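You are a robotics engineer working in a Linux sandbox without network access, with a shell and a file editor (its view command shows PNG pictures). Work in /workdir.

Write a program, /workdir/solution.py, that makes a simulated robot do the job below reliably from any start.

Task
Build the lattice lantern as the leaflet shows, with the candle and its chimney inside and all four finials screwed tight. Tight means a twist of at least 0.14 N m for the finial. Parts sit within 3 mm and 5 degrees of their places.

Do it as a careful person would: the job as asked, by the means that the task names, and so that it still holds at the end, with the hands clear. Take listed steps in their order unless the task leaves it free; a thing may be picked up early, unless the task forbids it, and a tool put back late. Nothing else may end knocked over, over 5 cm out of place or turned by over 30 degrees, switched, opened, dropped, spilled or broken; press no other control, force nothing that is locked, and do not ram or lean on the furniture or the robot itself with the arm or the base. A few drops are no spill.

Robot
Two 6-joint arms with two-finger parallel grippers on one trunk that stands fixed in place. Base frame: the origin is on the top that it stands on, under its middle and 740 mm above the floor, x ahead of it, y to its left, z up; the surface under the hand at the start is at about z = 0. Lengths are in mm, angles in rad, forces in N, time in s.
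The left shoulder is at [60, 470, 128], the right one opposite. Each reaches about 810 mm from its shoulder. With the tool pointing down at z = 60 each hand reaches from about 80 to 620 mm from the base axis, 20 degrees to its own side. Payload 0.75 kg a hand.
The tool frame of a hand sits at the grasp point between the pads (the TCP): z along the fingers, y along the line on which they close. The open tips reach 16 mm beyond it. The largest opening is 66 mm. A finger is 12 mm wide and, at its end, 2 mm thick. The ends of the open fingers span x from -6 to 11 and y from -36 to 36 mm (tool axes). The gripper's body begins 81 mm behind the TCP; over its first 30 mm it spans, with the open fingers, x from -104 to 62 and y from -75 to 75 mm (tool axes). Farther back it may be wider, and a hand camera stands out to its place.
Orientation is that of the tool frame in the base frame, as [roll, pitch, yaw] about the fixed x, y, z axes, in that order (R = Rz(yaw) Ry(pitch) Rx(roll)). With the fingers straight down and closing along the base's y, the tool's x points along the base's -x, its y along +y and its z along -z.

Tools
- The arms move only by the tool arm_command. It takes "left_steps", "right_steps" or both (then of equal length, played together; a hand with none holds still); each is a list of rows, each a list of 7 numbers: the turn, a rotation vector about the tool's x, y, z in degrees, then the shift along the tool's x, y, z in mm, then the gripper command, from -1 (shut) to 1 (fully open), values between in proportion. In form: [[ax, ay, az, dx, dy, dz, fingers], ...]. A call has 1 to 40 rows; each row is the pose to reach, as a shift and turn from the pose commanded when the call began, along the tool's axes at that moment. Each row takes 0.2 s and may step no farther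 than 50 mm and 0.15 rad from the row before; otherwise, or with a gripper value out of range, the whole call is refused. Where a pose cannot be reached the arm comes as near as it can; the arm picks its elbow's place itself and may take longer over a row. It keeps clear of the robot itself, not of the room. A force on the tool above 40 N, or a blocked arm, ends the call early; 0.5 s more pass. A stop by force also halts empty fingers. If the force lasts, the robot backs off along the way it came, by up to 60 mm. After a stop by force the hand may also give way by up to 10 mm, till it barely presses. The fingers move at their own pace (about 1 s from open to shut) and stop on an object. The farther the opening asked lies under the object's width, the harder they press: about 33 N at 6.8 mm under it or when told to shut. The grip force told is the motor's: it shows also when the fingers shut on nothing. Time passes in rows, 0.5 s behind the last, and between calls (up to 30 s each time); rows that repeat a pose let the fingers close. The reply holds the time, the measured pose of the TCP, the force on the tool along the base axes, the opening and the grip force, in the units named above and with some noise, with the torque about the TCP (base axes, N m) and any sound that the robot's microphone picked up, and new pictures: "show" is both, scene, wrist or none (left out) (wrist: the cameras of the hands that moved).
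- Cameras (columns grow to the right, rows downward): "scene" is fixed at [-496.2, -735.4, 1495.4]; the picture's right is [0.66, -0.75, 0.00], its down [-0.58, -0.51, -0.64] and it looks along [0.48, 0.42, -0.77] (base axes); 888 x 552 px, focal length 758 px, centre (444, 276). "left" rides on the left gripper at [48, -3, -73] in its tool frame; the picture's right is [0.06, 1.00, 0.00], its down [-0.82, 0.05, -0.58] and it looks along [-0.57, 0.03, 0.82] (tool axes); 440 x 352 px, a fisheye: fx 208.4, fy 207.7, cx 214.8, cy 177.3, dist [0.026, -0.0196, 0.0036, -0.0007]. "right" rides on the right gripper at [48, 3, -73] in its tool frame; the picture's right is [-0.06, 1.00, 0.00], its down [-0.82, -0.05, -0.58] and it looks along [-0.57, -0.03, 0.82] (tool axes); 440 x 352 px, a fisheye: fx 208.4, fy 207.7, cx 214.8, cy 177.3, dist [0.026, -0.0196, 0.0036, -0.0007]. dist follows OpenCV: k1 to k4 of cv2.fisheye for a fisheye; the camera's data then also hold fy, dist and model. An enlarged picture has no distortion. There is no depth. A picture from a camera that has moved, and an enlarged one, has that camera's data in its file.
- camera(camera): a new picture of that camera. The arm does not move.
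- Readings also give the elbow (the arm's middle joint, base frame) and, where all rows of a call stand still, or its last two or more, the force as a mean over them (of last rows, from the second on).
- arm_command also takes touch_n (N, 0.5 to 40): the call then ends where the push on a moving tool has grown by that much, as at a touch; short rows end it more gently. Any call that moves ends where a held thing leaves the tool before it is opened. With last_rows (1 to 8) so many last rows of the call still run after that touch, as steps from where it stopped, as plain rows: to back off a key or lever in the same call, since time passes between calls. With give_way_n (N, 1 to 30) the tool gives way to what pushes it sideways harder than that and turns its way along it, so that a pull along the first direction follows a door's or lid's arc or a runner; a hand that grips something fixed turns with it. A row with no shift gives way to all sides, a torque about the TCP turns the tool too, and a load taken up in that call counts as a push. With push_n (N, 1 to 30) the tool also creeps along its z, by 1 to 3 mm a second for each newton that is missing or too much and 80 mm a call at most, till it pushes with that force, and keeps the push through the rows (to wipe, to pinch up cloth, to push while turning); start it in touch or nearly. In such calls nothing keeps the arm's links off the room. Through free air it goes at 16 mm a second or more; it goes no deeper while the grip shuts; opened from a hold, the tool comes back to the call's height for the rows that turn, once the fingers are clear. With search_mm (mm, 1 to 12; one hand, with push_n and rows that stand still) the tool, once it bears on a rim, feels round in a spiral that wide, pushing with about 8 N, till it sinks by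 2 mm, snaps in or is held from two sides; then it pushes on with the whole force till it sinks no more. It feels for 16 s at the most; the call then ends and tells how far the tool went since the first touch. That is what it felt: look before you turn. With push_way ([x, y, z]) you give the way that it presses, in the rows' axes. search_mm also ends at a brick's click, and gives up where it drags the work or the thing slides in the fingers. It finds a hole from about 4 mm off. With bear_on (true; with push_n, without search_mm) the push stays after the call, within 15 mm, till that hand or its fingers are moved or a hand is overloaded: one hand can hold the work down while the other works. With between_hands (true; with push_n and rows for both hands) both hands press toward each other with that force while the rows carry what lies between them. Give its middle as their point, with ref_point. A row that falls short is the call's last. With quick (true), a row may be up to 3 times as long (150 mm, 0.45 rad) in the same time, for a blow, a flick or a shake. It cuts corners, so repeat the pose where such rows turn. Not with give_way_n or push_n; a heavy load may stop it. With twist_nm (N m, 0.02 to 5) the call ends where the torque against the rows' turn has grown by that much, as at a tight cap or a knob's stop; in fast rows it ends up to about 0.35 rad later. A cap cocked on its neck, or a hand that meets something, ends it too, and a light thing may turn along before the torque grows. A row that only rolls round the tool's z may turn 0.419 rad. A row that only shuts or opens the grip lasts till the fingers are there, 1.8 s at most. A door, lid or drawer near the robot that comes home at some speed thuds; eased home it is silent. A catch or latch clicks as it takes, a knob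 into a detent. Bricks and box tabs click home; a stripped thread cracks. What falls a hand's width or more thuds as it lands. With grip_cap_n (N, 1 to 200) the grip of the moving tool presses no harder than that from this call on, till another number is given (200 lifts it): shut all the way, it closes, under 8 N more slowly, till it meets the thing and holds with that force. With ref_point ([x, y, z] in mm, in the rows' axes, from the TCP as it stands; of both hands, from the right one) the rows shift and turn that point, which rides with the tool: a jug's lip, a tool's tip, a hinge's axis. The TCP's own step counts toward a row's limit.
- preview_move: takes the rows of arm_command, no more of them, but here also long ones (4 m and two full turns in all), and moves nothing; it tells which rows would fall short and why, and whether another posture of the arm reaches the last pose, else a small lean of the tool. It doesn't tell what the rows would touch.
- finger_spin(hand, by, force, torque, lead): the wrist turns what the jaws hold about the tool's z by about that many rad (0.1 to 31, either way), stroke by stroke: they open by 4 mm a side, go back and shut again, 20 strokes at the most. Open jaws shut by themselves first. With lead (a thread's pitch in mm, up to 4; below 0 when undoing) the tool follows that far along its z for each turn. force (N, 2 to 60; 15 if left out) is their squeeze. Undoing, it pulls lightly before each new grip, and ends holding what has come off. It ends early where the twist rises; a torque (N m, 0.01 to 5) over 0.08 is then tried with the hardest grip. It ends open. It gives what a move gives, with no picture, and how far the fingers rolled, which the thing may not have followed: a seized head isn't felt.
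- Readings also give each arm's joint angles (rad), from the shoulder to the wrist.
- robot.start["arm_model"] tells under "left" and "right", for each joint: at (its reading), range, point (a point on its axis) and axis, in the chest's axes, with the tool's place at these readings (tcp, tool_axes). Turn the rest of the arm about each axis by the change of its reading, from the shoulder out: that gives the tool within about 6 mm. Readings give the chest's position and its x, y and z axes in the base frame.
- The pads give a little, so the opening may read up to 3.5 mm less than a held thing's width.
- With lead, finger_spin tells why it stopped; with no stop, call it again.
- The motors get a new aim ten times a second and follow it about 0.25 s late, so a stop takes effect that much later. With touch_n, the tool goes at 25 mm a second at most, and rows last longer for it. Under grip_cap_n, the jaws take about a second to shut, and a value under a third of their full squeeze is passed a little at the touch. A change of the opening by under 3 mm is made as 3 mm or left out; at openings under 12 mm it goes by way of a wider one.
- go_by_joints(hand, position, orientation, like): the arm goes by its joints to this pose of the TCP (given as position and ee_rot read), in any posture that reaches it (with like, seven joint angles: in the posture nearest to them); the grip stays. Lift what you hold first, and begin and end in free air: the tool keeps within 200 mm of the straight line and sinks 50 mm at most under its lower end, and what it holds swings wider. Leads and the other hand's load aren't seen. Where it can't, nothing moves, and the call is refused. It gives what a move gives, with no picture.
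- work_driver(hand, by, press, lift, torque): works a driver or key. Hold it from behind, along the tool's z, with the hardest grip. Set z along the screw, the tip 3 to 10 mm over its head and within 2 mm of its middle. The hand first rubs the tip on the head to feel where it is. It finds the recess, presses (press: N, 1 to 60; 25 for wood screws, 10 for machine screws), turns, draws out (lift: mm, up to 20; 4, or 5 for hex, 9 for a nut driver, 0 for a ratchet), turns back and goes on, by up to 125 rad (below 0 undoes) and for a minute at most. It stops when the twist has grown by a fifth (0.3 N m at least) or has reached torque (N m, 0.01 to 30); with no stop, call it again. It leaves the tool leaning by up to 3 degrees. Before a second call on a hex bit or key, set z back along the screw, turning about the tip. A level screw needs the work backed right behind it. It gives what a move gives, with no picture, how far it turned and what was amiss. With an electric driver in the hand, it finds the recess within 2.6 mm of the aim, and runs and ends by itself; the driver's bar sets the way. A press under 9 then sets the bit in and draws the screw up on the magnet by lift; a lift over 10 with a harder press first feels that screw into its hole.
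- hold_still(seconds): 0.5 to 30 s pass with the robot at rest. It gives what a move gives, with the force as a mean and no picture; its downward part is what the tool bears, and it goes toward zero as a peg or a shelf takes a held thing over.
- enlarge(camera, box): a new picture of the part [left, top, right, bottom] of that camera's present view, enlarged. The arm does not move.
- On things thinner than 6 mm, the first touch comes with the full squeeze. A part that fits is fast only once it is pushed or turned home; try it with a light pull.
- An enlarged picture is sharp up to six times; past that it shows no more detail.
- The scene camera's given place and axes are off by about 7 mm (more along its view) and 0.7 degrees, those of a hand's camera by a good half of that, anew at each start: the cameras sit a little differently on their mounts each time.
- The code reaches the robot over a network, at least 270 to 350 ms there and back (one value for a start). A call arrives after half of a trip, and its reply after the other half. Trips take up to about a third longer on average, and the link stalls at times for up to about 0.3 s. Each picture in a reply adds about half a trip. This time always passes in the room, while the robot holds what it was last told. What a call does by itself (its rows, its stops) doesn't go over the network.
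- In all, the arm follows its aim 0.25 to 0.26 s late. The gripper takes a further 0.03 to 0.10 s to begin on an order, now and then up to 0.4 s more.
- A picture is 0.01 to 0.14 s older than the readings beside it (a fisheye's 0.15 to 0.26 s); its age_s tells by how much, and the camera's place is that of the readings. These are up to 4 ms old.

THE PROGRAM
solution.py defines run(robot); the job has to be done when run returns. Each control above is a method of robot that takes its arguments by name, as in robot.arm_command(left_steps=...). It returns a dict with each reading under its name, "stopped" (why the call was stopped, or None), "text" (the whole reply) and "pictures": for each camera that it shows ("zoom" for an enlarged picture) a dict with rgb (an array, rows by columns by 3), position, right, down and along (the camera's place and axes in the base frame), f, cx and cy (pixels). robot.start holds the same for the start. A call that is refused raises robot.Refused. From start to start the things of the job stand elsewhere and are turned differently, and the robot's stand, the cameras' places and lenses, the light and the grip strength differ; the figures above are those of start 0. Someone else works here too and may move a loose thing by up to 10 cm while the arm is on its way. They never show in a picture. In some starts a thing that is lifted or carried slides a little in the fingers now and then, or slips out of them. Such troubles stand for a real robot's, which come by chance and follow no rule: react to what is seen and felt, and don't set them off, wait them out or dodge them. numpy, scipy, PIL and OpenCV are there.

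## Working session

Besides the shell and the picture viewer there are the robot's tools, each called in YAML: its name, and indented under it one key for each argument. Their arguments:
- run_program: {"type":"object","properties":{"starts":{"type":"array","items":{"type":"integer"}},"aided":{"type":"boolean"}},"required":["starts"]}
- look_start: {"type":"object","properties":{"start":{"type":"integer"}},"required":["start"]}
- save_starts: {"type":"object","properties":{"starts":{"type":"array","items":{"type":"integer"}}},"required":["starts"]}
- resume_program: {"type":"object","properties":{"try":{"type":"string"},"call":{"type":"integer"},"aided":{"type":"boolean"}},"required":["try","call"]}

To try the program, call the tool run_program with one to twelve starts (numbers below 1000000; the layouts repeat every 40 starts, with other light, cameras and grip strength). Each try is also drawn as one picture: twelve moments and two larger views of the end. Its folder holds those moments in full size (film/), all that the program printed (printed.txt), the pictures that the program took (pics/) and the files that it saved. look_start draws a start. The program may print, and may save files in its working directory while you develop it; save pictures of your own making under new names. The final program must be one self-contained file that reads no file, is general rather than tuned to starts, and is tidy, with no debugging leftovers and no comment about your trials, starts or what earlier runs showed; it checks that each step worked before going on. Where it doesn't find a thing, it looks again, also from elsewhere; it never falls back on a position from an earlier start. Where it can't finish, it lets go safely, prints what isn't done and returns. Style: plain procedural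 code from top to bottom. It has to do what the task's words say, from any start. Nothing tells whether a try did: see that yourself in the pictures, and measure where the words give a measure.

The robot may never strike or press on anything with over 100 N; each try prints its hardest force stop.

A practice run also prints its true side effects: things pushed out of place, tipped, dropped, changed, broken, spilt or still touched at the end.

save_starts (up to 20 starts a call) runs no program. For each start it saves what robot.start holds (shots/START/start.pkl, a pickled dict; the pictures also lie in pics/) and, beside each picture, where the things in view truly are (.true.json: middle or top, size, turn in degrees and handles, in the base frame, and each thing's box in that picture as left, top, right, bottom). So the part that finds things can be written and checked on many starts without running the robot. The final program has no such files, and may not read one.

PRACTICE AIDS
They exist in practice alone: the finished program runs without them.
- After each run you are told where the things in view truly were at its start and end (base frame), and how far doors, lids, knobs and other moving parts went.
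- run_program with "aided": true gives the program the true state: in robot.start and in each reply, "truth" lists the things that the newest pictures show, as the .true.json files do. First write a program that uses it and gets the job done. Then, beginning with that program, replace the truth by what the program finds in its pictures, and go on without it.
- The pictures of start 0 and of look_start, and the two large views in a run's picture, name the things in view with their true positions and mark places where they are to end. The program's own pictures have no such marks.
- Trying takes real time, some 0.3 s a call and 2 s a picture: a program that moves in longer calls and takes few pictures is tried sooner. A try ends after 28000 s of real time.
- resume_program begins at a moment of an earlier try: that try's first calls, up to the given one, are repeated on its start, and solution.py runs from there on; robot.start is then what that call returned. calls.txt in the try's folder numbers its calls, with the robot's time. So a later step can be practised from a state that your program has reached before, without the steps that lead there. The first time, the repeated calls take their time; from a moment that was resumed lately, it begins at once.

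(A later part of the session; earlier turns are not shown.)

```bash
cd /workdir && cat src/c_vision.py src/d_arm.py
```

```text
# ---------------------------------------------------------------- pictures and the fitting of shapes to them

def camera_pose(picture):
    axes = np.array([picture["right"], picture["down"], picture["along"]], float).T
    return pose(picture["position"], Rotation.from_matrix(axes).as_matrix())


def make_view(picture, T):
    """A picture without distortion, ready for the search for edges; T is where its camera is believed to be."""
    return {"T": T, "f": picture["f"], "centre": np.array([picture["cx"], picture["cy"]]) - 0.5,
            "rgb": np.array(picture["rgb"], np.uint8), "maps": {}, "robot": []}


def smooth(image):
    return cv2.GaussianBlur(np.float32(image), (0, 0), 0.7)


def gradients(image, glass):
    """How a picture changes along its rows and its columns; glass shows by its green tint more than by its shade."""
    image = smooth(image)
    if glass:
        red, green, _ = cv2.split(cv2.GaussianBlur(image, (0, 0), 0.8))
        image = np.dstack([0.3 * image, 3200 * (green - red) / (green + red + 40)])
    return [cv2.Sobel(image, -1, *order, scale=0.125) for order in ((1, 0), (0, 1))]


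def project(view, points):
    local = apply(inverse(view["T"]), points)
    return view["centre"] + view["f"] * local[..., :2] / np.maximum(local[..., 2:], 1.0)


def rays(view, pixels):
    flat = (np.asarray(pixels, float) - view["centre"]) / view["f"]
    return unit(np.concatenate([flat, np.ones_like(flat[..., :1])], -1) @ view["T"][:3, :3].T)


def inside(view, pixels, margin=3):
    return np.all((pixels > margin) & (pixels < np.array(view["rgb"].shape[1::-1]) - 1 - margin), -1)


def sample(image, pixels):
    pixels = pixels.astype(np.float32)
    return cv2.remap(image, pixels[..., 0], pixels[..., 1], cv2.INTER_LINEAR, borderMode=cv2.BORDER_CONSTANT)


def contour(thing, eye):
    """Points on the edges and on the outline of a thing as seen from eye, with the direction of the edge at each."""
    form = SHAPES[thing["kind"]]
    ex, ey, ez = apply(inverse(thing["T"]), eye)
    points, ways = [form["points"]], [form["ways"]]
    for x, y, r0, z0, r1, z1 in form["cones"]:
        cosine = (r0 + (r1 - r0) / (z1 - z0) * (ez - z0)) / (np.hypot(ex - x, ey - y) + 1e-6)
        for sign in (-1, 1) if abs(cosine) < 0.95 else ():
            angle = np.arctan2(ey - y, ex - x) + sign * np.arccos(cosine)
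            a, b = [np.array([x + r * np.cos(angle), y + r * np.sin(angle), z]) for r, z in ((r0, z0), (r1, z1))]
            points.append(along(a, b, form["spacing"]))
            ways.append(np.tile(unit(b - a), (len(points[-1]), 1)))
    return apply(thing["T"], np.vstack(points)), np.vstack(ways) @ thing["T"][:3, :3].T


def hidden(eye, points, things):
    """Which of the points the things hide from eye."""
    covered = np.zeros(len(points), bool)
    for thing in [thing for thing in things if thing["kind"] not in ("chimney", "margin", "unknown")]:
        back = inverse(thing["T"])
        start = apply(back, eye)
        sight = apply(back, points) - start
        ways = unit(sight)
        for body in SHAPES[thing["kind"]]["solids"]:
            to_middle = body["middle"][:3] - start
            near = np.flatnonzero(~covered & (to_middle @ to_middle - (ways @ to_middle) ** 2 < body["radius"] ** 2))
            if len(near):
                outside = body["planes"] @ np.r_[start, 1] + thing.get("shrink", 0.5)
                slope = sight[near] @ body["planes"][:, :3].T
                crossing = -outside / np.where(np.abs(slope) < 1e-9, 1e-9, slope)
                enter = np.where(slope < 0, crossing, 0).max(1)
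                leave = np.where(slope >= 0, crossing, 1).min(1)
                covered[near] = np.maximum(enter, 22 / length(sight[near])) < np.minimum(leave, 1)
    return covered


def find_edges(view, thing, things, reach):
    """Look across the thing's visible contour, reach mm either way, for the strongest edges that run along it."""
    eye = view["T"][:3, 3]
    points, ways = contour(thing, eye)
    pixels = project(view, points)
    local = apply(inverse(view["T"]), points)
    keep = inside(view, pixels) & (local[:, 2] > 15) & (np.abs(np.sum(unit(points - eye) * ways, 1)) < 0.99)
    keep[keep] = ~hidden(eye, points[keep], things + view["robot"])
    if keep.sum() < 4:
        return None
    points, ways, pixels, local = points[keep], ways[keep], pixels[keep], local[keep]
    stride = project(view, points + 0.1 * ways) - pixels
    tangent = unit(stride)
    normal = tangent[:, ::-1] * (1, -1)
    slope = np.c_[normal, -np.sum(normal * local[:, :2], 1) / local[:, 2]] * view["f"] / local[:, 2:]
    scale = length(slope)
    span = int(np.clip(reach * np.percentile(scale, 80), 4, 70))
    strip = pixels[:, None] + np.arange(-span, span + 1)[:, None] * normal[:, None]
    left, top, right, bottom = np.maximum(np.r_[strip.min((0, 1)) - 6, strip.max((0, 1)) + 7], 0).astype(int)
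    dx, dy = [sum(sample(image, strip - (left, top) + k * tangent[:, None]) for k in (-2, 0, 2)) / 3
              for image in gradients(view["rgb"][top:bottom, left:right], thing["kind"] == "chimney")]
    across = length(dx * normal[:, None, :1] + dy * normal[:, None, 1:])
    clean = np.maximum(across - 1.5 * length(dx * tangent[:, None, :1] + dy * tangent[:, None, 1:]) - 0.7, 0)
    strength = clean / (clean + 2.5 + 0.04 * sample(view["rgb"], strip).mean(2))
    before, here, after = across[:, :-2], across[:, 1:-1], across[:, 2:]
    strength = strength[:, 1:-1] * ((here > before) & (here >= after))
    offset = np.arange(1 - span, span) + np.clip((after - before) / (2 * np.abs(2 * here - before - after) + 1e-6), -1, 1)
    best = np.argsort(-strength, 1)[:, :6]
    return {"view": view, "thing": thing, "points": points, "slope": slope @ view["T"][:3, :3].T, "scale": scale,
            "offset": np.take_along_axis(offset, best, 1), "strength": np.take_along_axis(strength, best, 1),
            "weight": np.minimum(1, length(stride) * 10 * SHAPES[thing["kind"]]["spacing"] / 4)}


def freedom(members, spread, about=None, axes=None):
    """Things or views that may move as one: by about spread (three shifts, three turns), round the point about."""
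    basis = np.kron(np.eye(2), np.eye(3) if axes is None else axes) * np.array(spread, float)
    basis = basis[:, np.flatnonzero(spread)]
    return {"members": members, "basis": basis, "moved": np.zeros(basis.shape[1]),
            "about": np.array(members[0]["T"][:3, 3] if about is None else about, float)}


def displace(members, about, step):
    for member in members:
        member["T"] = nudged(pose(about), step) @ pose(-about) @ member["T"]


def edge_slopes(edges, free):
    """How far, in pixels, each contour point goes across its edge for each of the free motions."""
    sign = sum((member is edges["thing"]) - (member is edges["view"]) for member in free["members"])
    return sign * np.c_[edges["slope"], np.cross(edges["points"] - free["about"], edges["slope"])] @ free["basis"]


def match(steps, slopes, offset, strength, blur):
    """For each trial step and contour point: how well an edge matches it, and where that edge is."""
    score = strength * np.exp(-0.5 * ((offset - (steps @ slopes.T)[..., None]) / blur[:, None]) ** 2)
    return score.max(2), offset[np.arange(len(offset)), score.argmax(2)]


def fit(views, targets, things, frees, reaches=(6, 2.5, 1.5)):
    """Move what is free till the targets' contours lie on edges in the views. Gives the share that does, 0 to 1."""
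    things = things + [t for t in targets if not any(t is other for other in things)]
    random = np.random.default_rng(0)
    for stage, reach in enumerate(reaches):
        found = [e for e in (find_edges(v, t, things, reach) for v in views for t in targets) if e]
        if not found:
            for item in views + targets:
                item["support"] = 0.0
            return 0.0
        offset, strength, weight, scale = [np.concatenate([e[key] for e in found])
                                           for key in ("offset", "strength", "weight", "scale")]
        slopes = np.vstack([np.hstack([edge_slopes(e, free) for free in frees]) for e in found])
        moved = np.concatenate([free["moved"] for free in frees])
        sharp = np.hypot(0.7, 0.25 * scale)
        steps = np.zeros((1, len(moved)))
        if stage == 0 and reach > 3:
            few = slice(None, None, 1 + len(weight) // 300)
            trials = random.normal(size=(1200, len(moved))) * random.uniform(0.4, 1.3, (1200, 1))
            blur = np.hypot(sharp, 0.1 * reach * scale)[few]
            scores = match(trials, slopes[few], offset[few], strength[few], blur)[0] @ weight[few]
            steps = np.vstack([steps, trials[np.argsort(-scores)[:24]]])
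        for blur in np.array([0.2, 0.15, 0.1, 0.07, 0.04, 0.02, 0, 0]) * reach:
            score, goal = match(steps, slopes, offset, strength, np.hypot(sharp, blur * scale))
            pull = slopes.T * (score * weight / (2 * np.hypot(sharp, blur * scale)) ** 2)[:, None]
            stiffness = pull @ slopes + np.eye(len(moved))
            steps = np.linalg.solve(stiffness, pull @ goal[..., None] - moved[:, None])[..., 0]
        score = match(steps, slopes, offset, strength, 1.3 * sharp)[0] * weight
        best = np.argmax(score.sum(1) / weight.sum() - 0.002 * length(steps + moved) ** 2)
        for free, own in zip(frees, np.split(steps[best], np.cumsum([len(free["moved"]) for free in frees]))):
            step = free["basis"] @ own
            displace(free["members"], free["about"], step)
            free.update(moved=free["moved"] + own, about=free["about"] + step[:3])
    for item in views + targets:
        mine = np.concatenate([[item is e["view"] or item is e["thing"]] * len(e["weight"]) for e in found])
        item["support"] = score[best, mine].sum() / (weight[mine].sum() + 3)
    return score[best].sum() / (weight.sum() + 3)


# ---------------------------------------------------------------- what the program knows, and the arms' geometry

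CELL = {}
ARMS = {}
THINGS = []
ROOM, MARGIN, UNKNOWN = [{"kind": kind, "T": np.eye(4)} for kind in ("room", "margin", "unknown")]
SHOULDERS = {hand: shift(60, 470 * SIDE[hand], 128) for hand in HANDS}
LIMITS = np.array([[-2.6, -1.5, 0.6, -2.8, 0.25, -2.95], [2.6, 1.1, 2.85, 2.8, 2.15, 2.95]])
LEVERS = np.array([550, 550, 450, 250, 250, 120])


class Setback(Exception):
    """A step did not work out as planned."""


def links(joints):
    """The poses of the upper arm, the forearm and the tool, as seen from the shoulder."""
    upper = turn(z=joints[0]) @ turn(y=joints[1])
    fore = upper @ shift(59.55, 0, 300) @ turn(y=joints[2] - np.pi / 2) @ turn(x=joints[3])
    return upper, fore, fore @ shift(300) @ turn(y=joints[4] + np.pi / 2) @ turn(z=joints[5]) @ shift(z=199.8)


def joints_for(T):
    """The joint angles that bring the tool to T, as seen from the shoulder."""
    x, y, z = T[:3, 3] - 199.8 * T[:3, 2]
    bend = np.arccos(np.clip((x * x + y * y + z * z - 305.85 ** 2 - 300 ** 2) / (2 * 305.85 * 300), -1, 1))
    rise = np.arctan2(np.hypot(x, y), z) - np.arctan2(300 * np.sin(bend), 305.85 + 300 * np.cos(bend))
    wrist = turn(y=np.pi / 2 - rise - bend) @ turn(z=-np.arctan2(y, x)) @ T
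    return np.array([np.arctan2(y, x), rise - 0.19595, bend + 0.19595, np.arctan2(wrist[1, 2], -wrist[2, 2]),
                     np.arccos(np.clip(wrist[0, 2], -1, 1)), np.arctan2(wrist[0, 1], -wrist[0, 0])])


def tool_pose(hand, joints=None):
    arm = ARMS[hand]
    return arm["stand"] @ links((arm["joints"] if joints is None else joints) + arm["zero"])[2]


def overhead(joints):
    """Whether the wrist is so nearly above the shoulder that the arm might swing over backwards."""
    return 305.85 * np.sin(joints[1] + 0.19595) + 300 * np.sin(joints[1] + joints[2]) < 80


def reach(hand, T, slack=0.0):
    """The joint readings at which the tool truly is at T, or None where it cannot get there."""
    joints = joints_for(inverse(ARMS[hand]["stand"]) @ T) - ARMS[hand]["zero"]
    slack = slack * np.array([1, 1, 3, 2, 0.5, 1.3])
    return None if overhead(joints) or np.any((joints < LIMITS[0] - slack) | (joints > LIMITS[1] + slack)) else joints


def posture(hand, T):
    joints = reach(hand, T, 0.1)
    if joints is None:
        raise Setback(f"the {hand} hand does not reach that far")
    return joints


def arm_parts(hand, joints=None, width=None):
    arm = ARMS[hand]
    upper, fore, tool = [arm["stand"] @ T for T in links((arm["joints"] if joints is None else joints) + arm["zero"])]
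    width = width or max(arm["width"], arm["opening"])
    return [{"kind": "upper arm", "T": upper}, {"kind": "forearm", "T": fore}, {"kind": "hand", "T": tool},
            {"kind": "finger+", "T": tool @ shift(y=width / 2)}, {"kind": "finger-", "T": tool @ shift(y=-width / 2)}]


def moving_parts(hand, joints=None):
    """The forearm, the hand and what it holds."""
    arm, parts = ARMS[hand], arm_parts(hand, joints)[1:]
    return parts + ([{"kind": arm["held"]["kind"], "T": parts[1]["T"] @ arm["grasp"]}] if arm["held"] else [])


def all_but(*left_out):
    return [thing for thing in THINGS if not any(thing is other for other in left_out)]


# ---------------------------------------------------------------- clearance and routes

def bodies(things):
    """The solids of the things where they stand, gathered for gap()."""
    found = [(body, thing["T"], inverse(thing["T"])) for thing in things for body in SHAPES[thing["kind"]]["solids"]]
    planes = [body["planes"] @ back for body, _, back in found]
    return {"planes": planes, "all planes": np.vstack(planes), "firsts": np.cumsum([0] + [len(p) for p in planes[:-1]]),
            "points": [body["points"] @ T.T for body, T, _ in found],
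            "middles": np.array([T @ body["middle"] for body, T, _ in found]),
            "radii": np.array([body["radius"] for body, _, _ in found])}


def gap(things, obstacles, enough=30.0):
    """The clearance between things and obstacles, up to enough; below zero where they overlap."""
    for thing in things:
        for body in SHAPES[thing["kind"]]["solids"]:
            middle = thing["T"] @ body["middle"]
            apart = np.maximum(np.maximum.reduceat(obstacles["all planes"] @ middle, obstacles["firsts"]),
                               length(obstacles["middles"] - middle) - obstacles["radii"])
            near = np.flatnonzero(apart - body["radius"] < enough)
            if len(near):
                points, planes = thing["T"] @ body["points"].T, body["planes"] @ inverse(thing["T"])
            for k in near:
                enough = min(enough, (obstacles["planes"][k] @ points).max(0).min(),
                             (planes @ obstacles["points"][k].T).max(0).min())
    return enough


def between(start, goal, stride):
    return np.linspace(start, goal, 2 + int(length((goal - start) * LEVERS) / stride))[1:]


def route(hand, goal):
    """Postures that lead the arm, and what it holds, round everything else to the posture goal."""
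    ends = [ARMS[hand]["joints"], goal]
    obstacles = bodies(all_but(ARMS[hand]["held"]) + arm_parts(OTHER[hand]))
    room = [gap(moving_parts(hand, end), obstacles) - 3 for end in ends]

    def clear(a, b):
        for joints in between(a, b, 20)[::-1]:
            needed = min([20] + [r + 0.12 * length((joints - end) * LEVERS) for r, end in zip(room, ends)])
            if overhead(joints) or gap(moving_parts(hand, joints), obstacles, needed) < needed:
                return False
        return True

    random = np.random.default_rng(CELL["calls"])
    trees = [[[end]] for end in ends]
    for attempt in range(900):
        spread = min(1.0, 0.1 + attempt / 100) * random.uniform(0.2, 1)
        via = ends[0] + np.clip(random.uniform(-0.4, 1.4), 0, 1) * (goal - ends[0])
        via = np.clip(via + spread * random.normal([0, -0.5, -0.1, 0, 0, 0], [0.3, 0.3, 0.3, 0.4, 0.4, 0.6]), *LIMITS)
        via, joined = via if attempt else goal, []
        for tree in trees:
            branch = min(tree, key=lambda path: length((path[-1] - via) * LEVERS))
            if clear(branch[-1], via):
                tree.append(branch + [via])
                joined.append(tree[-1])
        if len(joined) == 2:
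            rest, path = joined[0][1:] + joined[1][-2::-1], [ends[0]]
            while rest:
                k = next(k for k in reversed(range(len(rest))) if k == 0 or clear(path[-1], rest[k]))
                path, rest = path + [rest[k]], rest[k + 1:]
            return path[1:]
    raise Setback(f"no free way for the {hand} arm")


# ---------------------------------------------------------------- moving the arms

def take_readings(reply):
    CELL["calls"] += 1
    for hand, arm in ARMS.items():
        arm["read"] = pose(reply[f"{hand}_position"], Rotation.from_euler("xyz", reply[f"{hand}_ee_rot"]).as_matrix())
        arm.update(joints=joints_for(inverse(SHOULDERS[hand]) @ arm["read"]), width=reply[f"{hand}_width"],
                   twist=-arm["read"][:3, 2] @ reply[f"{hand}_wrist_torque"])
        if arm["held"]:
            arm["held"]["T"] = tool_pose(hand) @ arm["grasp"]
    return reply


def fix_command(hand):
    """Give the arm an absolute pose, since rows count from the commanded pose and that is not reported."""
    arm = ARMS[hand]
    arm["command"] = shift(z=6) @ arm["read"]
    try:
        take_readings(CELL["robot"].go_by_joints(
            hand=hand, position=arm["command"][:3, 3].tolist(),
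            orientation=Rotation.from_matrix(arm["command"][:3, :3]).as_euler("xyz").tolist()))
        arm["adrift"] = False
    except CELL["robot"].Refused:
        arm["command"] = arm["read"]


def lead_of(hand):
    """How far the joints' commands lie ahead of their readings."""
    return joints_for(inverse(SHOULDERS[hand]) @ ARMS[hand]["command"]) - ARMS[hand]["joints"]


def friction(joints):
    """The leads at which the joints begin to move backwards and forwards."""
    radius = length(apply(links(joints)[2], (0, 0, -140))[:2])
    return np.array([[-3, -8 - 0.08 * radius, -15, -5, -7, -4], [3, -3, 3, 5, 2, 4]]) / 1000


def commands_for(hand, path):
    """The poses to command for a path of postures: each leads by as much as the joints' friction holds back."""
    last, poses = ARMS[hand]["joints"], []
    lead = np.clip(lead_of(hand), *friction(last) + np.outer([-1, 1], [0.004, 0.008, 0.008, 0.01, 0.008, 0.008]))
    for joints in path:
        step, last = joints - last, joints
        missing = np.where(step < 0, *friction(joints)) - lead
        most = np.abs(step) * np.where(missing * step > 0, [0.5, 3, 0.6, 0.3, 0.3, 0.3], 0.2)
        lead = lead + np.clip(missing, -most, most)
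        poses.append(SHOULDERS[hand] @ links(joints + lead)[2])
    return poses


def send(hand, poses, **options):
    """Command the poses row by row. A stop on the way is a setback, and resets the commands of both arms."""
    arm = ARMS[hand]
    arm["parked"] = False
    for batch in [poses[first:first + 40] for first in range(0, len(poses), 40)]:
        steps = [difference(inverse(arm["command"]) @ T, np.eye(4)) for T in batch]
        rows = [np.r_[np.degrees(step[3:]), step[:3], arm["opening"] / 33 - 1].tolist() for step in steps]
        reply = take_readings(CELL["robot"].arm_command(**{f"{hand}_steps": rows}, **options))
        if reply["stopped"] or any("out of reach" in key for key in reply):
            for either in ARMS.values():
                either.update(command=either["read"], adrift=True)
            CELL["bumped"] = CELL.get("bumped") or "force" in str(reply["stopped"])
            raise Setback(reply["stopped"] or f"the {hand} arm fell short")
        arm["command"] = batch[-1]
        if arm["held"] and arm["width"] < 1.5:
            raise Setback(f"the {arm['held']['kind']} has slipped out of the fingers")


def relax(hand):
    """Take the push off the arm, so that it stays where it is when the fingers open."""
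    joints = ARMS[hand]["joints"]
    send(hand, [SHOULDERS[hand] @ links(joints + friction(joints).mean(0))[2]])


def follow(hand, path, stride=45):
    rows = [joints for a, b in zip([ARMS[hand]["joints"]] + path, path) for joints in
            np.linspace(a, b, 2 + int(max(length((b - a) * LEVERS) / stride, np.abs(b - a).max() / 0.12)))[1:]]
    poses = [ARMS[hand]["command"]]
    for T in commands_for(hand, rows):
        step = difference(T, poses[-1])
        count = 1 + int(max(length(step[:3]) / 49, length(step[3:]) / 0.148))
        poses += [nudged(poses[-1], step * k / count) for k in range(1, count + 1)]
    send(hand, poses[1:])


def way_up(hand, joints):
    """Postures straight above this one, up to where the hand is clear of the things round it, also when it opens."""
    things, path = bodies(all_but(ROOM, MARGIN, ARMS[hand]["held"])), []
    others = bodies([ROOM, MARGIN] + arm_parts(OTHER[hand]))
    while gap(moving_parts(hand, joints) + arm_parts(hand, joints, 66)[3:], things) < 20:
        joints = reach(hand, shift(z=10) @ tool_pose(hand, joints), 0.05)
        if joints is None or gap(arm_parts(hand, joints)[1:], others) < 0:
            break
        path.append(joints)
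    return path


def travel(hand, goal, opening=66.0):
    """Go to a posture: slowly up into the open, across by a free way, and slowly down."""
    arm = ARMS[hand]
    if arm["adrift"]:
        fix_command(hand)
    follow(hand, way_up(hand, arm["joints"]))
    arm["opening"] = arm["opening"] if arm["held"] else opening
    down = way_up(hand, goal)[::-1] + [goal]
    path = [arm["joints"]] + route(hand, down[0])
    follow(hand, [between(*path[:2], 15)[0], *path[1:-1], *between(*path[-2:], 10)[1:][-3:], *down])


def park(hand):
    arm = ARMS[hand]
    if not arm["parked"]:
        travel(hand, np.array([-0.1 * SIDE[hand], -0.6, 1.65, 0, 1.5, np.clip(arm["joints"][5], -1.6, 1.6)]))
        arm["parked"] = True


def park_both():
    for hand in sorted(HANDS, key=lambda hand: -ARMS[hand]["read"][2, 3]):
        park(hand)


def move_straight(hand, T, stride=15):
    """Move the tool to T along a line, and ease in at the end."""
    step, poses, left = difference(tool_pose(hand), T), [], 0.0
    distance = length(step[:3]) + 10 * stride * length(step[3:]) + 0.01
    while left < distance:
        poses.insert(0, nudged(T, step * left / distance))
        left += min(stride, 1.2 + left / 3)
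    follow(hand, [posture(hand, S) for S in poses], 70)


def set_fingers(hand, opening, force=200):
    ARMS[hand]["opening"] = float(np.clip(opening, 0, 66))
    send(hand, [ARMS[hand]["command"]] * 3, grip_cap_n=force)


def servo(hand, T, point, gain=0.7):
    """One small step of the tool towards T that cares most for where point (tool frame) lies sideways."""
    joints, offset = ARMS[hand]["joints"], pose(point)
    here = tool_pose(hand) @ offset
    care = np.array([1, 1, 0.5, 50, 50, 50])
    slopes = np.array([difference(tool_pose(hand, joints + 1e-3 * e) @ offset, here) * 1e3 * care for e in np.eye(6)]).T
    error = difference(T @ offset, here) * care
    step = np.linalg.solve(slopes.T @ slopes + 25 * np.eye(6), slopes.T @ error)
    if -0.025 < step[1] < 0:  # the shoulder does not rise by so little: the other joints make up for it
        step = np.linalg.solve(slopes.T @ slopes + np.diag([25, 1e9, 25, 25, 25, 25]), slopes.T @ error)
    follow(hand, [joints + gain * step])
```

```bash
cd /workdir && cat src/e_look.py src/f_search.py
```

```text
# ---------------------------------------------------------------- taking pictures

def camera_place(camera, joints=None):
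    return CELL["scene"] if camera == "scene" else tool_pose(camera, joints) @ ARMS[camera]["mount"]


def lens_pixels(camera, T, points):
    """Where the points lie in a camera's whole picture, and which of them are in it."""
    lens, local = CELL["lenses"][camera], apply(inverse(T), points)
    angle = np.arctan2(length(local[:, :2]), local[:, 2])
    if camera == "scene":
        radius = np.tan(angle)
    else:
        radius = angle * np.polyval([*lens["dist"][::-1], 1], angle ** 2)
    pixels = (lens["cx"], lens["cy"]) + lens["f"] * radius[:, None] * unit(local[:, :2])
    return pixels, (angle < 0.95) & np.all((pixels > 0) & (pixels < lens["rgb"].shape[1::-1]), 1)


def robot_parts():
    return [dict(part, shrink=-1.0) for hand in HANDS for part in arm_parts(hand)]


def snap(camera, points):
    """An enlarged picture round the points, as a list with one view, or with none where the camera misses them."""
    T, size = camera_place(camera), np.array(CELL["lenses"][camera]["rgb"].shape[1::-1])
    pixels, within = lens_pixels(camera, T, points)
    if camera not in CELL["cameras"] or not within.any():
        return []
    low, high = np.clip(pixels.min(0), 0, size), np.clip(pixels.max(0), 0, size)
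    half = np.maximum((high - low) / 2, size[1] / 12)
    middle = np.clip((low + high) / 2, half, size - half)
    reply = CELL["robot"].enlarge(camera=camera, box=np.r_[middle - half, middle + half].round(1).tolist())
    CELL["calls"] += 1
    return [dict(make_view(reply["pictures"]["zoom"], T), robot=robot_parts(), camera=camera,
                 believed=T, focus=np.mean(points, 0), range=length(np.mean(points, 0) - T[:3, 3]))]


def look_at(points, cameras):
    return [view for camera in cameras for view in snap(camera, points)]


def ball(centre, radius):
    return np.asarray(centre) + radius * unit(np.mgrid[-1:2, -1:2, -1:2].reshape(3, -1).T)


def middle_of(thing):
    corners = SHAPES[thing["kind"]]["corners"]
    return apply(thing["T"], (corners.min(0) + corners.max(0)) / 2)


def around(thing, margin):
    """Points that enclose a thing with a margin."""
    corners = apply(thing["T"], SHAPES[thing["kind"]]["corners"])
    return np.vstack([corners + margin * unit(corners - middle_of(thing)), middle_of(thing)])


def viewpoints(hand, target, distances, elevations, count=400):
    """Random postures from which the hand's camera sees target past its fingertips."""
    random = np.random.default_rng(CELL["calls"])
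    for _ in range(count):
        T = (pose(target) @ turn(z=random.uniform(-np.pi, np.pi)) @ turn(y=np.pi / 2 + random.uniform(*elevations))
             @ turn(z=random.uniform(-np.pi, np.pi)) @ shift(z=-random.uniform(*distances)) @ turn(y=0.15)
             @ pose(-ARMS[hand]["mount"][:3, 3]))
        joints = reach(hand, T, -0.05)
        if joints is not None and abs(joints[3]) < 1.7:
            yield joints


def comfort(joints):
    """Zero for a posture well within the arm's reach, and less near its limits."""
    return -30 * max(0, 1.0 - joints[2]) - 15 * max(0, 0.6 - joints[4]) - abs(joints[3]) ** 2 - 0.3 * abs(joints[5])


def watch(hand, focus, postures, distances=(150, 330), elevations=(0.3, 0.9), views=()):
    """Bring an idle hand to where it sees the focus from a new side, clear of the other arm in these postures."""
    other = [part for joints in postures for part in moving_parts(OTHER[hand], joints)]
    obstacles, sights = bodies(THINGS + other), all_but(ARMS[OTHER[hand]]["held"]) + other[:4]
    first = unit((camera_place(OTHER[hand], postures[0])[:3, 3] - focus)[:2])

    def worth(joints):
        eye = camera_place(hand, joints)[:3, 3]
        room = gap(moving_parts(hand, joints), obstacles, 45)
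        likeness = [2 * unit(eye - focus) @ unit(view["T"][:3, 3] - focus) for view in views]
        return (min(room - 45, 5 * (room - 30)) / 10 - 6 * hidden(eye, ball(focus, 25), sights).mean() + comfort(joints) / 3
                - 2 * max(likeness, default=unit((eye - focus)[:2]) @ first) ** 2 - length(eye - focus) / 60)

    travel(hand, max(viewpoints(hand, focus, distances, elevations, 1000), key=worth, default=ARMS[hand]["joints"]))


# ---------------------------------------------------------------- calibration of arms and cameras on the lantern's base

ERRORS = np.r_[1, 7, 7, 0.01, 0.01, 0.015, 0, 0.01, 0.01, 0.035, 0.035, 0.035, [4] * 3, [0.006] * 3]


def sighting(view, thing):
    """The camera's pose from a fitted thing, with a weight that tells how sure each part of that pose is."""
    edges = find_edges(view, thing, [thing], 1.5)
    slopes = edge_slopes(edges, freedom([view], [1] * 6, axes=thing["T"][:3, :3]))
    score = match(np.zeros((1, 6)), slopes, edges["offset"], edges["strength"], np.hypot(0.7, 0.25 * edges["scale"]))[0]
    doubt = np.linalg.inv(slopes.T * score * edges["weight"] @ slopes + 1e-3 * np.eye(6))
    doubt = 2 * doubt + np.diag([0.2] * 3 + [0.0007] * 3) ** 2
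    return {"T": inverse(thing["T"]) @ view["T"], "weight": np.linalg.cholesky(np.linalg.inv(doubt)).T,
            "hand": view["camera"], "joints": ARMS[view["camera"]]["joints"], "of": thing["kind"]}


def adjust(sightings):
    """Find the base's place and each arm's stand, joint zeros and camera mount from the sightings that agree."""
    base = CELL["base"]
    guess = base["T"]

    def misfit(x):
        base["T"] = nudged(guess, np.array([40 * x[0], 40 * x[1], 0, 0, 0, 0.1 * x[2]]))
        for (hand, arm), errors in zip(ARMS.items(), x[3:].reshape(2, -1) * ERRORS):
            arm.update(stand=nudged(SHOULDERS[hand], errors[:6]), zero=errors[6:12],
                       mount=nudged(arm["given mount"], errors[12:]))
        expected = [inverse(base["T"]) @ camera_place(s["hand"], s["joints"]) if s["of"] == "base"
                    else ARMS[s["hand"]]["mount"] for s in sightings]
        return np.concatenate([x] + [s["weight"] @ difference(s["T"], T) for s, T in zip(sightings, expected)])

    while sightings:
        best = least_squares(misfit, np.zeros(3 + 2 * len(ERRORS)), x_scale=100, ftol=1e-3).x
        misfits = length(misfit(best)[len(best):].reshape(-1, 6))
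        if misfits.max() < 9:
            break
        sightings = [s for s, miss in zip(sightings, misfits) if miss < misfits.max()]
    return sightings


def base_as_seen(views, rough):
    """The base where it seems to be in views from a camera whose pose is not yet known well."""
    seen = dict(CELL["base"])
    if rough:
        refit(views, [seen], [freedom([seen], [12, 12, 12, 0.03, 0.03, 0.03], views[0]["T"][:3, 3])], (45, 12, 4))
    for size in (12, 7):
        cast_about(views, [seen], [seen], size * np.array([1, 1, 1, 0.004, 0.004, 0.004]), middle_of(seen))
    return seen


def calibrate():
    """Look at the base and at the fingertips from several postures, since the readings are millimetres off."""
    base, sightings, scenes = CELL["base"], [], []
    for hand in HANDS:
        obstacles = bodies(THINGS + arm_parts(OTHER[hand]))
        choices = [joints for joints in viewpoints(hand, middle_of(base), (280, 380), (0.8, 1.5), 1500)
                   if gap(moving_parts(hand, joints), obstacles) >= 30]
        chosen = [min(choices, key=lambda joints: length(joints[3:] - (0, 1.3, 0)))]
        for _ in range(6):
            chosen.append(max(choices, key=lambda joints: length((chosen - joints) * (2, 1, 1, 1, 1.5, 0.8)).min()))
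        for joints in sorted(chosen, key=lambda joints: joints[5]):
            travel(hand, joints)
            rough = sum(s["hand"] == hand and s["of"] == "base" for s in sightings) < 2
            for view in snap(hand, around(base, 40 if rough else 12)):
                seen = base_as_seen([view], rough)
                if seen["support"] > 0.54:
                    sightings.append(sighting(view, seen))
            tips = {"kind": "finger tips", "T": tool_pose(hand)}
            for view in snap(hand, apply(tips["T"], block(-10, 20, -48, 48, 0, 20))) if rough else []:
                view["robot"] = []
                if fit([view], [tips], [], [freedom([view], [4, 4, 4, 0.005, 0.005, 0.005])], (12, 3, 1.5)) > 0.45:
                    sightings.append(sighting(view, tips))
            agreed = adjust(sightings)
        if sum(s["hand"] == hand and s["of"] == "base" for s in agreed) < 5:
            raise Setback(f"the {hand} camera did not make out the base")
        scenes += snap("scene", around(base, 45))
        park(hand)
    seen = base_as_seen(scenes + snap("scene", around(base, 45)), True)
    CELL.update(scene=base["T"] @ inverse(seen["T"]) @ CELL["scene"], cameras=CAMERAS if seen["support"] > 0.52 else HANDS)


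# ---------------------------------------------------------------- finding things

WORK_AREA = np.array([[50.0, -550.0], [570.0, 420.0]])
COUNTS = {"frame": 1, "hood": 1, "post": 4, "cup": 1, "candle": 1, "panel": 4, "chimney": 1, "finial": 4}
RACKS = {"post": ("peg", 55), "panel": ("holder", 45)}
TINTS = {"candle": (1, -1, 0), "finial": (0, 1, -1)}
RESTS = {  # the ways a thing can rest: its lean in degrees, the turn after which it looks the same, steps in that turn
    "base": [(0, 90, 24)], "frame": [(0, 90, 24)], "hood": [(0, 90, 15)], "cup": [(0, 360, 1)],
    "candle": [(0, 360, 1), (90, 180, 18)], "chimney": [(0, 360, 1), (90, 180, 24)],
    "post": [(0, 90, 6), (90, 180, 36)], "panel": [(0, 180, 30)],
    "finial": [(0, 360, 1), (102, 360, 20), (140, 360, 12)]}


def ground(points):
    """The height of the table, or of the board where that lies under the points."""
    if "board" not in CELL:
        return np.full(len(points), 12.0)
    local = (points[:, :2] - CELL["board"]["T"][:2, 3]) @ CELL["board"]["T"][:2, :2]
    return 12.0 * np.all(np.abs(local) < SHAPES["board"]["corners"].max(0)[:2], 1)


def is_over_lantern(spots):
    return "board" in CELL and np.abs((spots - CELL["base"]["T"][:2, 3]) @ CELL["base"]["T"][:2, :2]).max() < 70


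def lantern_top():
    """The height at which a thing lands that falls onto the lantern, as far as that is built."""
    seated = [thing["kind"] for thing in THINGS if "seat" in thing]
    return CELL["base"]["T"][2, 3] + (153 if "frame" in seated else 141 if seated.count("panel") == 4 else 22)


def unexplained(view, known):
    """The pixels that show none of the known things, and are not on the picture's border."""
    free = np.pad(np.ones(view["rgb"].shape[:2], np.uint8)[2:, 2:], 1)
    for thing in known + view["robot"]:
        for body in SHAPES[thing["kind"]]["solids"]:
            points = apply(thing["T"], body["points"][:, :3])
            points = points[apply(inverse(view["T"]), points)[:, 2] > 20]
            if len(points) > 2 and points[:, 2].max() > 14 and thing["kind"] not in ("margin", "unknown"):
                hull = cv2.convexHull(project(view, points).round().astype(np.int32))
                cv2.polylines(cv2.fillConvexPoly(free, hull, 0), [hull], True, 0, 5)
    return free > 0


def edge_maps(view, glass):
    """For eight directions, how much each pixel speaks for an edge, as an odd number."""
    size = 1 + 2 * max(1, round(1.3 * view["f"] / view["range"]))
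    if glass not in view["maps"]:
        maps, floor, (dx, dy) = [], 2.5 + 0.04 * smooth(view["rgb"]).mean(2), gradients(view["rgb"], glass)
        for angle in np.arange(8) * np.pi / 8:
            cos, sin = float(np.cos(angle)), float(np.sin(angle))
            clean = np.maximum(length(dx * sin - dy * cos) - 1.5 * length(dx * cos + dy * sin) - 0.7, 0)
            maps.append(cv2.blur(cv2.dilate(clean / (clean + floor), np.ones((size, size))), (3, 3)))
        clutter = cv2.blur(sum(maps) / 8, (3 * size, 3 * size))
        view["maps"] = {glass: np.array([(100 * (edges - 0.6 * clutter) - 15).astype(np.int8) | 1 for edges in maps])}
    return view["maps"][glass]


def clues(view, kind, known):
    """The edges, and the small patches in the colour of this kind of thing, that no known thing accounts for."""
    free, colour = unexplained(view, known), np.zeros((1, 1), np.float32)
    if kind in TINTS:
        tint = np.log(smooth(view["rgb"]) + 12) @ np.float32(TINTS[kind])
        tinted = np.float32(free & (tint > np.percentile(np.append(tint[free], 0), 70) + 0.35))
        near, wide = [cv2.blur(tinted, (1 + int(size * view["f"] / view["range"]),) * 2) for size in (24, 90)]
        colour = 0.7 * (near - wide)
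    edges = edge_maps(view, kind == "chimney")
    edges *= free
    return edges, colour


def evidence(view, maps, colour, thing, shifts):
    """How much the view speaks for the thing after each of the small shifts, and how much of it is then in sight."""
    eye, middle = view["T"][:3, 3], middle_of(thing)
    points, ways = contour(thing, eye)
    few = np.arange(0, len(points), 1 + len(points) // 100)
    few = few[~hidden(eye, points[few], [thing])]
    pixels = project(view, points[few])
    strides = project(view, points[few] + ways[few]) - pixels
    bins = np.round(np.arctan2(strides[:, 1], strides[:, 0]) * 8 / np.pi).astype(np.int32) % 8
    cells, cell = np.unique(np.round((points[few] - middle) / (50, 50, 20)), axis=0, return_inverse=True)
    anchors = middle + cells[:, None] * (50, 50, 20)
    moved = project(view, anchors + shifts) - project(view, anchors)
    columns, rows = [np.clip(moved[..., k].round().astype(np.int32)[cell.ravel()] + pixels[:, k, None].round().astype(np.int32),
                             0, maps.shape[2 - k] - 1) for k in (0, 1)]
    values = maps.take((bins[:, None] * maps.shape[1] + rows) * maps.shape[2] + columns)
    tint = sample(colour, project(view, middle + shifts)[None])[0]
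    return [values.sum(0) / (100 * len(few) + 1) + tint, np.count_nonzero(values, 0) / (len(few) + 1)]


def resting_turns(kind):
    return [turn(z=np.radians((k - steps // 2) * period / steps)) @ turn(x=np.radians(lean))
            for lean, period, steps in RESTS[kind] for k in range(steps)]


def search(kind, views, known, centres, turns, pitch):
    """Poses of a thing that rests near one of the centres in one of the turns, the likeliest first."""
    grid = np.mgrid[-12 * pitch:12.5 * pitch:pitch, -12 * pitch:12.5 * pitch:pitch, 0:13:6].reshape(3, -1).T
    aloft = is_over_lantern(centres)
    known = [thing for thing in known if not aloft or thing["kind"] == kind]
    maps, found = [clues(view, kind, known) for view in views], []
    for centre, R in product(centres, turns):
        centred = pose(-middle_of({"kind": kind, "T": R})) @ R
        low = apply(centred, SHAPES[kind]["corners"]).min(0)
        levels = [ground(grid[:, :2] + centre + low[:2] * corner) for corner in CORNERS]
        shifts = grid[aloft | (grid[:, 2] >= np.min(levels, 0)) & (grid[:, 2] <= np.max(levels, 0))]
        middle = (*centre, (lantern_top() if aloft else 0) - low[2])
        thing = {"kind": kind, "T": pose(middle) @ centred}
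        total = np.zeros((2, len(shifts)))
        for view, (edges, colour) in zip(views, maps):
            if length(view["focus"][:2] - centre) < 230 and inside(view, project(view, middle), -60):
                total += evidence(view, edges, colour, thing, shifts)
        scores = total[0] / (total[1] + 1)
        for _ in range(2):
            best = scores.argmax()
            found.append({"kind": kind, "T": pose(shifts[best]) @ thing["T"], "score": scores[best]})
            scores[length(shifts - shifts[best]) < 18] = -9
    return sorted(found, key=lambda guess: -guess["score"])


def distinct(guesses, count, apart):
    """The first few guesses that lie apart from all earlier ones."""
    chosen = []
    for guess in guesses:
        if len(chosen) < count and all(length(middle_of(guess) - middle_of(other)) > apart for other in chosen):
            chosen.append(guess)
    return chosen


def patches(area, size):
    """The middles of squares of that size that cover the area."""
    xs, ys = [along([low], [high], (high - low) / np.ceil((high - low) / size))[:, 0] for low, high in np.transpose(area)]
    return [(x, y) for y in ys for x in xs]


def unsure(views):
    """Leave the views the small error that calibration does not take away."""
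    return [freedom([view], [0.4] * 3 + [0.0015] * 3, view["focus"]) for view in views]


def refit(views, targets, frees, reaches, left_out=None):
    """Fit the targets among all known things, and leave the views where they were believed to be."""
    support = fit(views, targets, all_but(left_out), frees + unsure(views), reaches)
    for view in views:
        view["T"] = view["believed"]
    return support


def cast_about(views, targets, members, spread, about, axes=None):
    """Fit things that have moved farther than expected, from many poses round the believed one."""
    believed, basis, results = [member["T"] for member in members], freedom(members, spread, about, axes)["basis"], []
    random = np.random.default_rng(CELL["calls"])
    for count in range(30):
        step = basis @ random.normal(size=basis.shape[1]) * min(1, count / 5)
        displace(members, about, step)
        free = freedom(members, np.divide(spread, 2.5), about + step[:3], axes)
        results.append((refit(views, targets, [free], (12, 4, 1.5)), [member["T"] for member in members]))
        for member, T in zip(members, believed):
            member["T"] = T
        if results[-1][0] > 0.68:
            break
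    support, poses = max(results, key=lambda result: result[0])
    for member, T in zip(members, poses):
        member.update(T=T, support=support)


def pin_down(guess, views):
    """The best fitting pose close to a guess, also among poses that lean over an edge."""
    kind, centre, random = guess["kind"], middle_of(guess), np.random.default_rng(CELL["calls"])
    views = [view for view in views if inside(view, project(view, centre), -20)]
    turns = resting_turns(kind) + [pose(axes=guess["T"][:3, :3])]
    if np.ptp(ground(around(guess, 8))) > 0 or is_over_lantern(centre[:2]):
        most = 0.9 if kind == "finial" else 0.45
        turns += [turn(*np.eye(3)[k % 2] * random.uniform(-most, most)) @ turns[random.integers(len(turns))]
                  for k in range(5 * len(turns) + 60)]
    guesses = search(kind, views, all_but(guess), [centre[:2]], turns, 1.2)[:5]
    for thing in guesses:
        free = freedom([thing], [1.5, 1.5, 1.5, 0.04, 0.04, 0.08], middle_of(thing))
        refit(views, [thing], [free], (3, 2, 1.5), guess)
    return max(guesses, key=lambda thing: thing["support"])


def end_for_end(thing):
    return thing["T"] @ shift(z=SHAPES[thing["kind"]]["corners"][:, 2].max()) @ turn(x=np.pi)


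def inspect(guess):
    """Look at a guess closely from several sides; on a lying candle, also for the end that has the wick."""
    hand, views = "left" if middle_of(guess)[1] > 0 else "right", []
    park(OTHER[hand])
    for _ in range(2):
        watch(hand, middle_of(guess), [ARMS[OTHER[hand]]["joints"]], (280, 420), (0.8, 1.5), views)
        views += snap(hand, around(guess, 30))
    views += snap("scene", around(guess, 30))
    thing = pin_down(guess, views)
    if thing["kind"] == "candle" and lean_of(thing["T"]) > 1:
        wicks = [{"kind": "wick", "T": T, "candle": T} for T in (thing["T"], end_for_end(thing))]
        for wick in wicks:
            fit(views, [wick], [thing], [freedom([wick], [0.7, 0.7, 0, 0, 0, 0])], (2,))
        thing["T"] = max(wicks, key=lambda wick: wick["support"])["candle"]
    return thing


def missing(kind):
    return COUNTS[kind] - sum(thing["kind"] == kind for thing in THINGS)


def has_room(thing):
    others = [other for other in THINGS if other["kind"] in RESTS]
    return (gap([thing], bodies(others)) > -4 and gap([thing], bodies([ROOM])) > -10
            and all(length(middle_of(thing) - middle_of(other)) > 14 for other in others))


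def is_sure(thing):
    return thing["support"] > (0.33 if thing["kind"] == "chimney" else 0.42)


def find_rack(kind, views):
    """Posts and panels stand in rows of four: take the run of places, through one of the guesses, that fits best."""
    (stand, pitch), runs = RACKS[kind], []
    guesses = search(kind, views, THINGS, patches(WORK_AREA, 100), resting_turns(kind)[:RESTS[kind][0][2]], 4)
    for guess in [pin_down(guess, views) for guess in distinct(guesses, 5, 35)]:
        row = [{"kind": kind, "T": pose(k * pitch * CELL["board"]["T"][:3, 1]) @ guess["T"]} for k in range(-3, 4)]
        supports = [refit(views, [thing], [freedom([thing], [1, 1, 1, 0.01, 0.01, 0.03], middle_of(thing))], (3, 2, 1.5))
                    for thing in row]
        runs += [(np.mean(supports[k:k + 4]), row[k:k + 4]) for k in range(4)]
    support, row = max(runs, key=lambda run: run[0])
    for thing in row if support > 0.4 else ():
        THINGS.extend([thing, {"kind": stand, "T": thing["T"]}])


def identify(kind, views, area):
    """Add to the known things those of a kind that the views show within the area."""
    guesses = search(kind, views, THINGS, patches(area, 100), resting_turns(kind), 4)
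    for guess in distinct(guesses, missing(kind) + 3, 22):
        if not missing(kind) or guess["score"] < (0.22 if kind in TINTS else 0.1):
            break
        thing = pin_down(guess, views)
        if kind in TINTS or (thing["support"] > 0.28 and has_room(thing)):
            thing = inspect(thing)
            if is_sure(thing) and has_room(thing):
                THINGS.append(thing)


def find_fixture(kind, views, xs, ys):
    """Find the board or the leaflet by its outline, from guesses at these distances from the base."""
    guesses = [{"kind": kind, "T": shift(*CELL["base"]["T"][:2, 3] + (x, y)), "support": 0} for x in xs for y in ys]
    for guess in guesses:
        if fit(views, [guess], THINGS, [freedom([guess], [18, 18, 0, 0, 0, 0.04])], (38, 10, 3)) > 0.4:
            break
    CELL[kind] = max(guesses, key=lambda guess: guess["support"])
    THINGS.append(CELL[kind])


def look_down(hand, target):
    obstacles = bodies(THINGS)
    choices = [joints for joints in viewpoints(hand, target, (330, 420), (0.9, 1.5), 1500)
               if gap(moving_parts(hand, joints), obstacles) >= 30]
    travel(hand, min(choices, key=lambda joints: abs(joints[5]) + abs(joints[3]) + 3 * tool_pose(hand, joints)[2, 2],
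                     default=ARMS[hand]["joints"]))


def find_base():
    for hand in HANDS:
        look_down(hand, (340, 0, 0))
        for view in snap(hand, block(200, 500, -160, 160, 0, 100)):
            guesses = distinct(search("base", [view], [], patches([[200, -200], [500, 200]], 100), resting_turns("base"), 4), 3, 12)
            for base in guesses:
                fit([view], [base], [], [freedom([base], [4, 4, 10, 0.04, 0.04, 0.04])], (22, 8, 3, 2))
            base = max(guesses, key=lambda guess: guess["support"])
            if base["support"] > 0.45:
                CELL["base"] = {"kind": "base", "T": shift(*base["T"][:2, 3], 12) @ turn(z=yaw_of(base["T"]))}
                return
        park(hand)
    raise Setback("the lantern's base is not to be seen")


def survey(area):
    """Pictures of an area, from the fixed camera and from the hands."""
    park_both()
    views = [view for x, y in patches(area, 270) for view in snap("scene", square(140, 30, x, y))]
    for x, y in patches(area, 200):
        hand = "left" if y > 0 else "right"
        park(OTHER[hand])
        look_down(hand, (x, y, 30))
        views += snap(hand, square(110, 40, x, y))
    return views


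def look_for(kinds, areas):
    """Search one area after the other, with the hands kept high, till no thing of these kinds is missing."""
    park_both()
    THINGS[:] = all_but(UNKNOWN) + [UNKNOWN]
    try:
        for area in areas:
            views = survey(area) if any(map(missing, kinds)) else []
            if "board" not in CELL:
                find_fixture("board", views, (-20, -80, 40), (0, -60, 60))
                find_fixture("leaflet", views, (205, 170, 240), (-115, -70, -160))
            for kind in kinds:
                if kind in RACKS and missing(kind) == 4:
                    find_rack(kind, views)
                if missing(kind):
                    identify(kind, views, area)
    finally:
        THINGS[:] = all_but(UNKNOWN)


def find_again(thing):
    """Search for a thing that has been moved or has fallen: near its last place and on the lantern, then everywhere."""
    if "seat" in thing:
        del thing.pop("seat")["part"]
    THINGS[:] = all_but(thing)
    last, lantern = np.clip(middle_of(thing)[:2], WORK_AREA[0] + 100, WORK_AREA[1] - 100), CELL["base"]["T"][:2, 3]
    areas = [(last - 130, last + 130), (lantern - 70, lantern + 70)]
    look_for([thing["kind"]], (areas if length(last - lantern) > 100 else areas[::-1]) + [WORK_AREA])
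```

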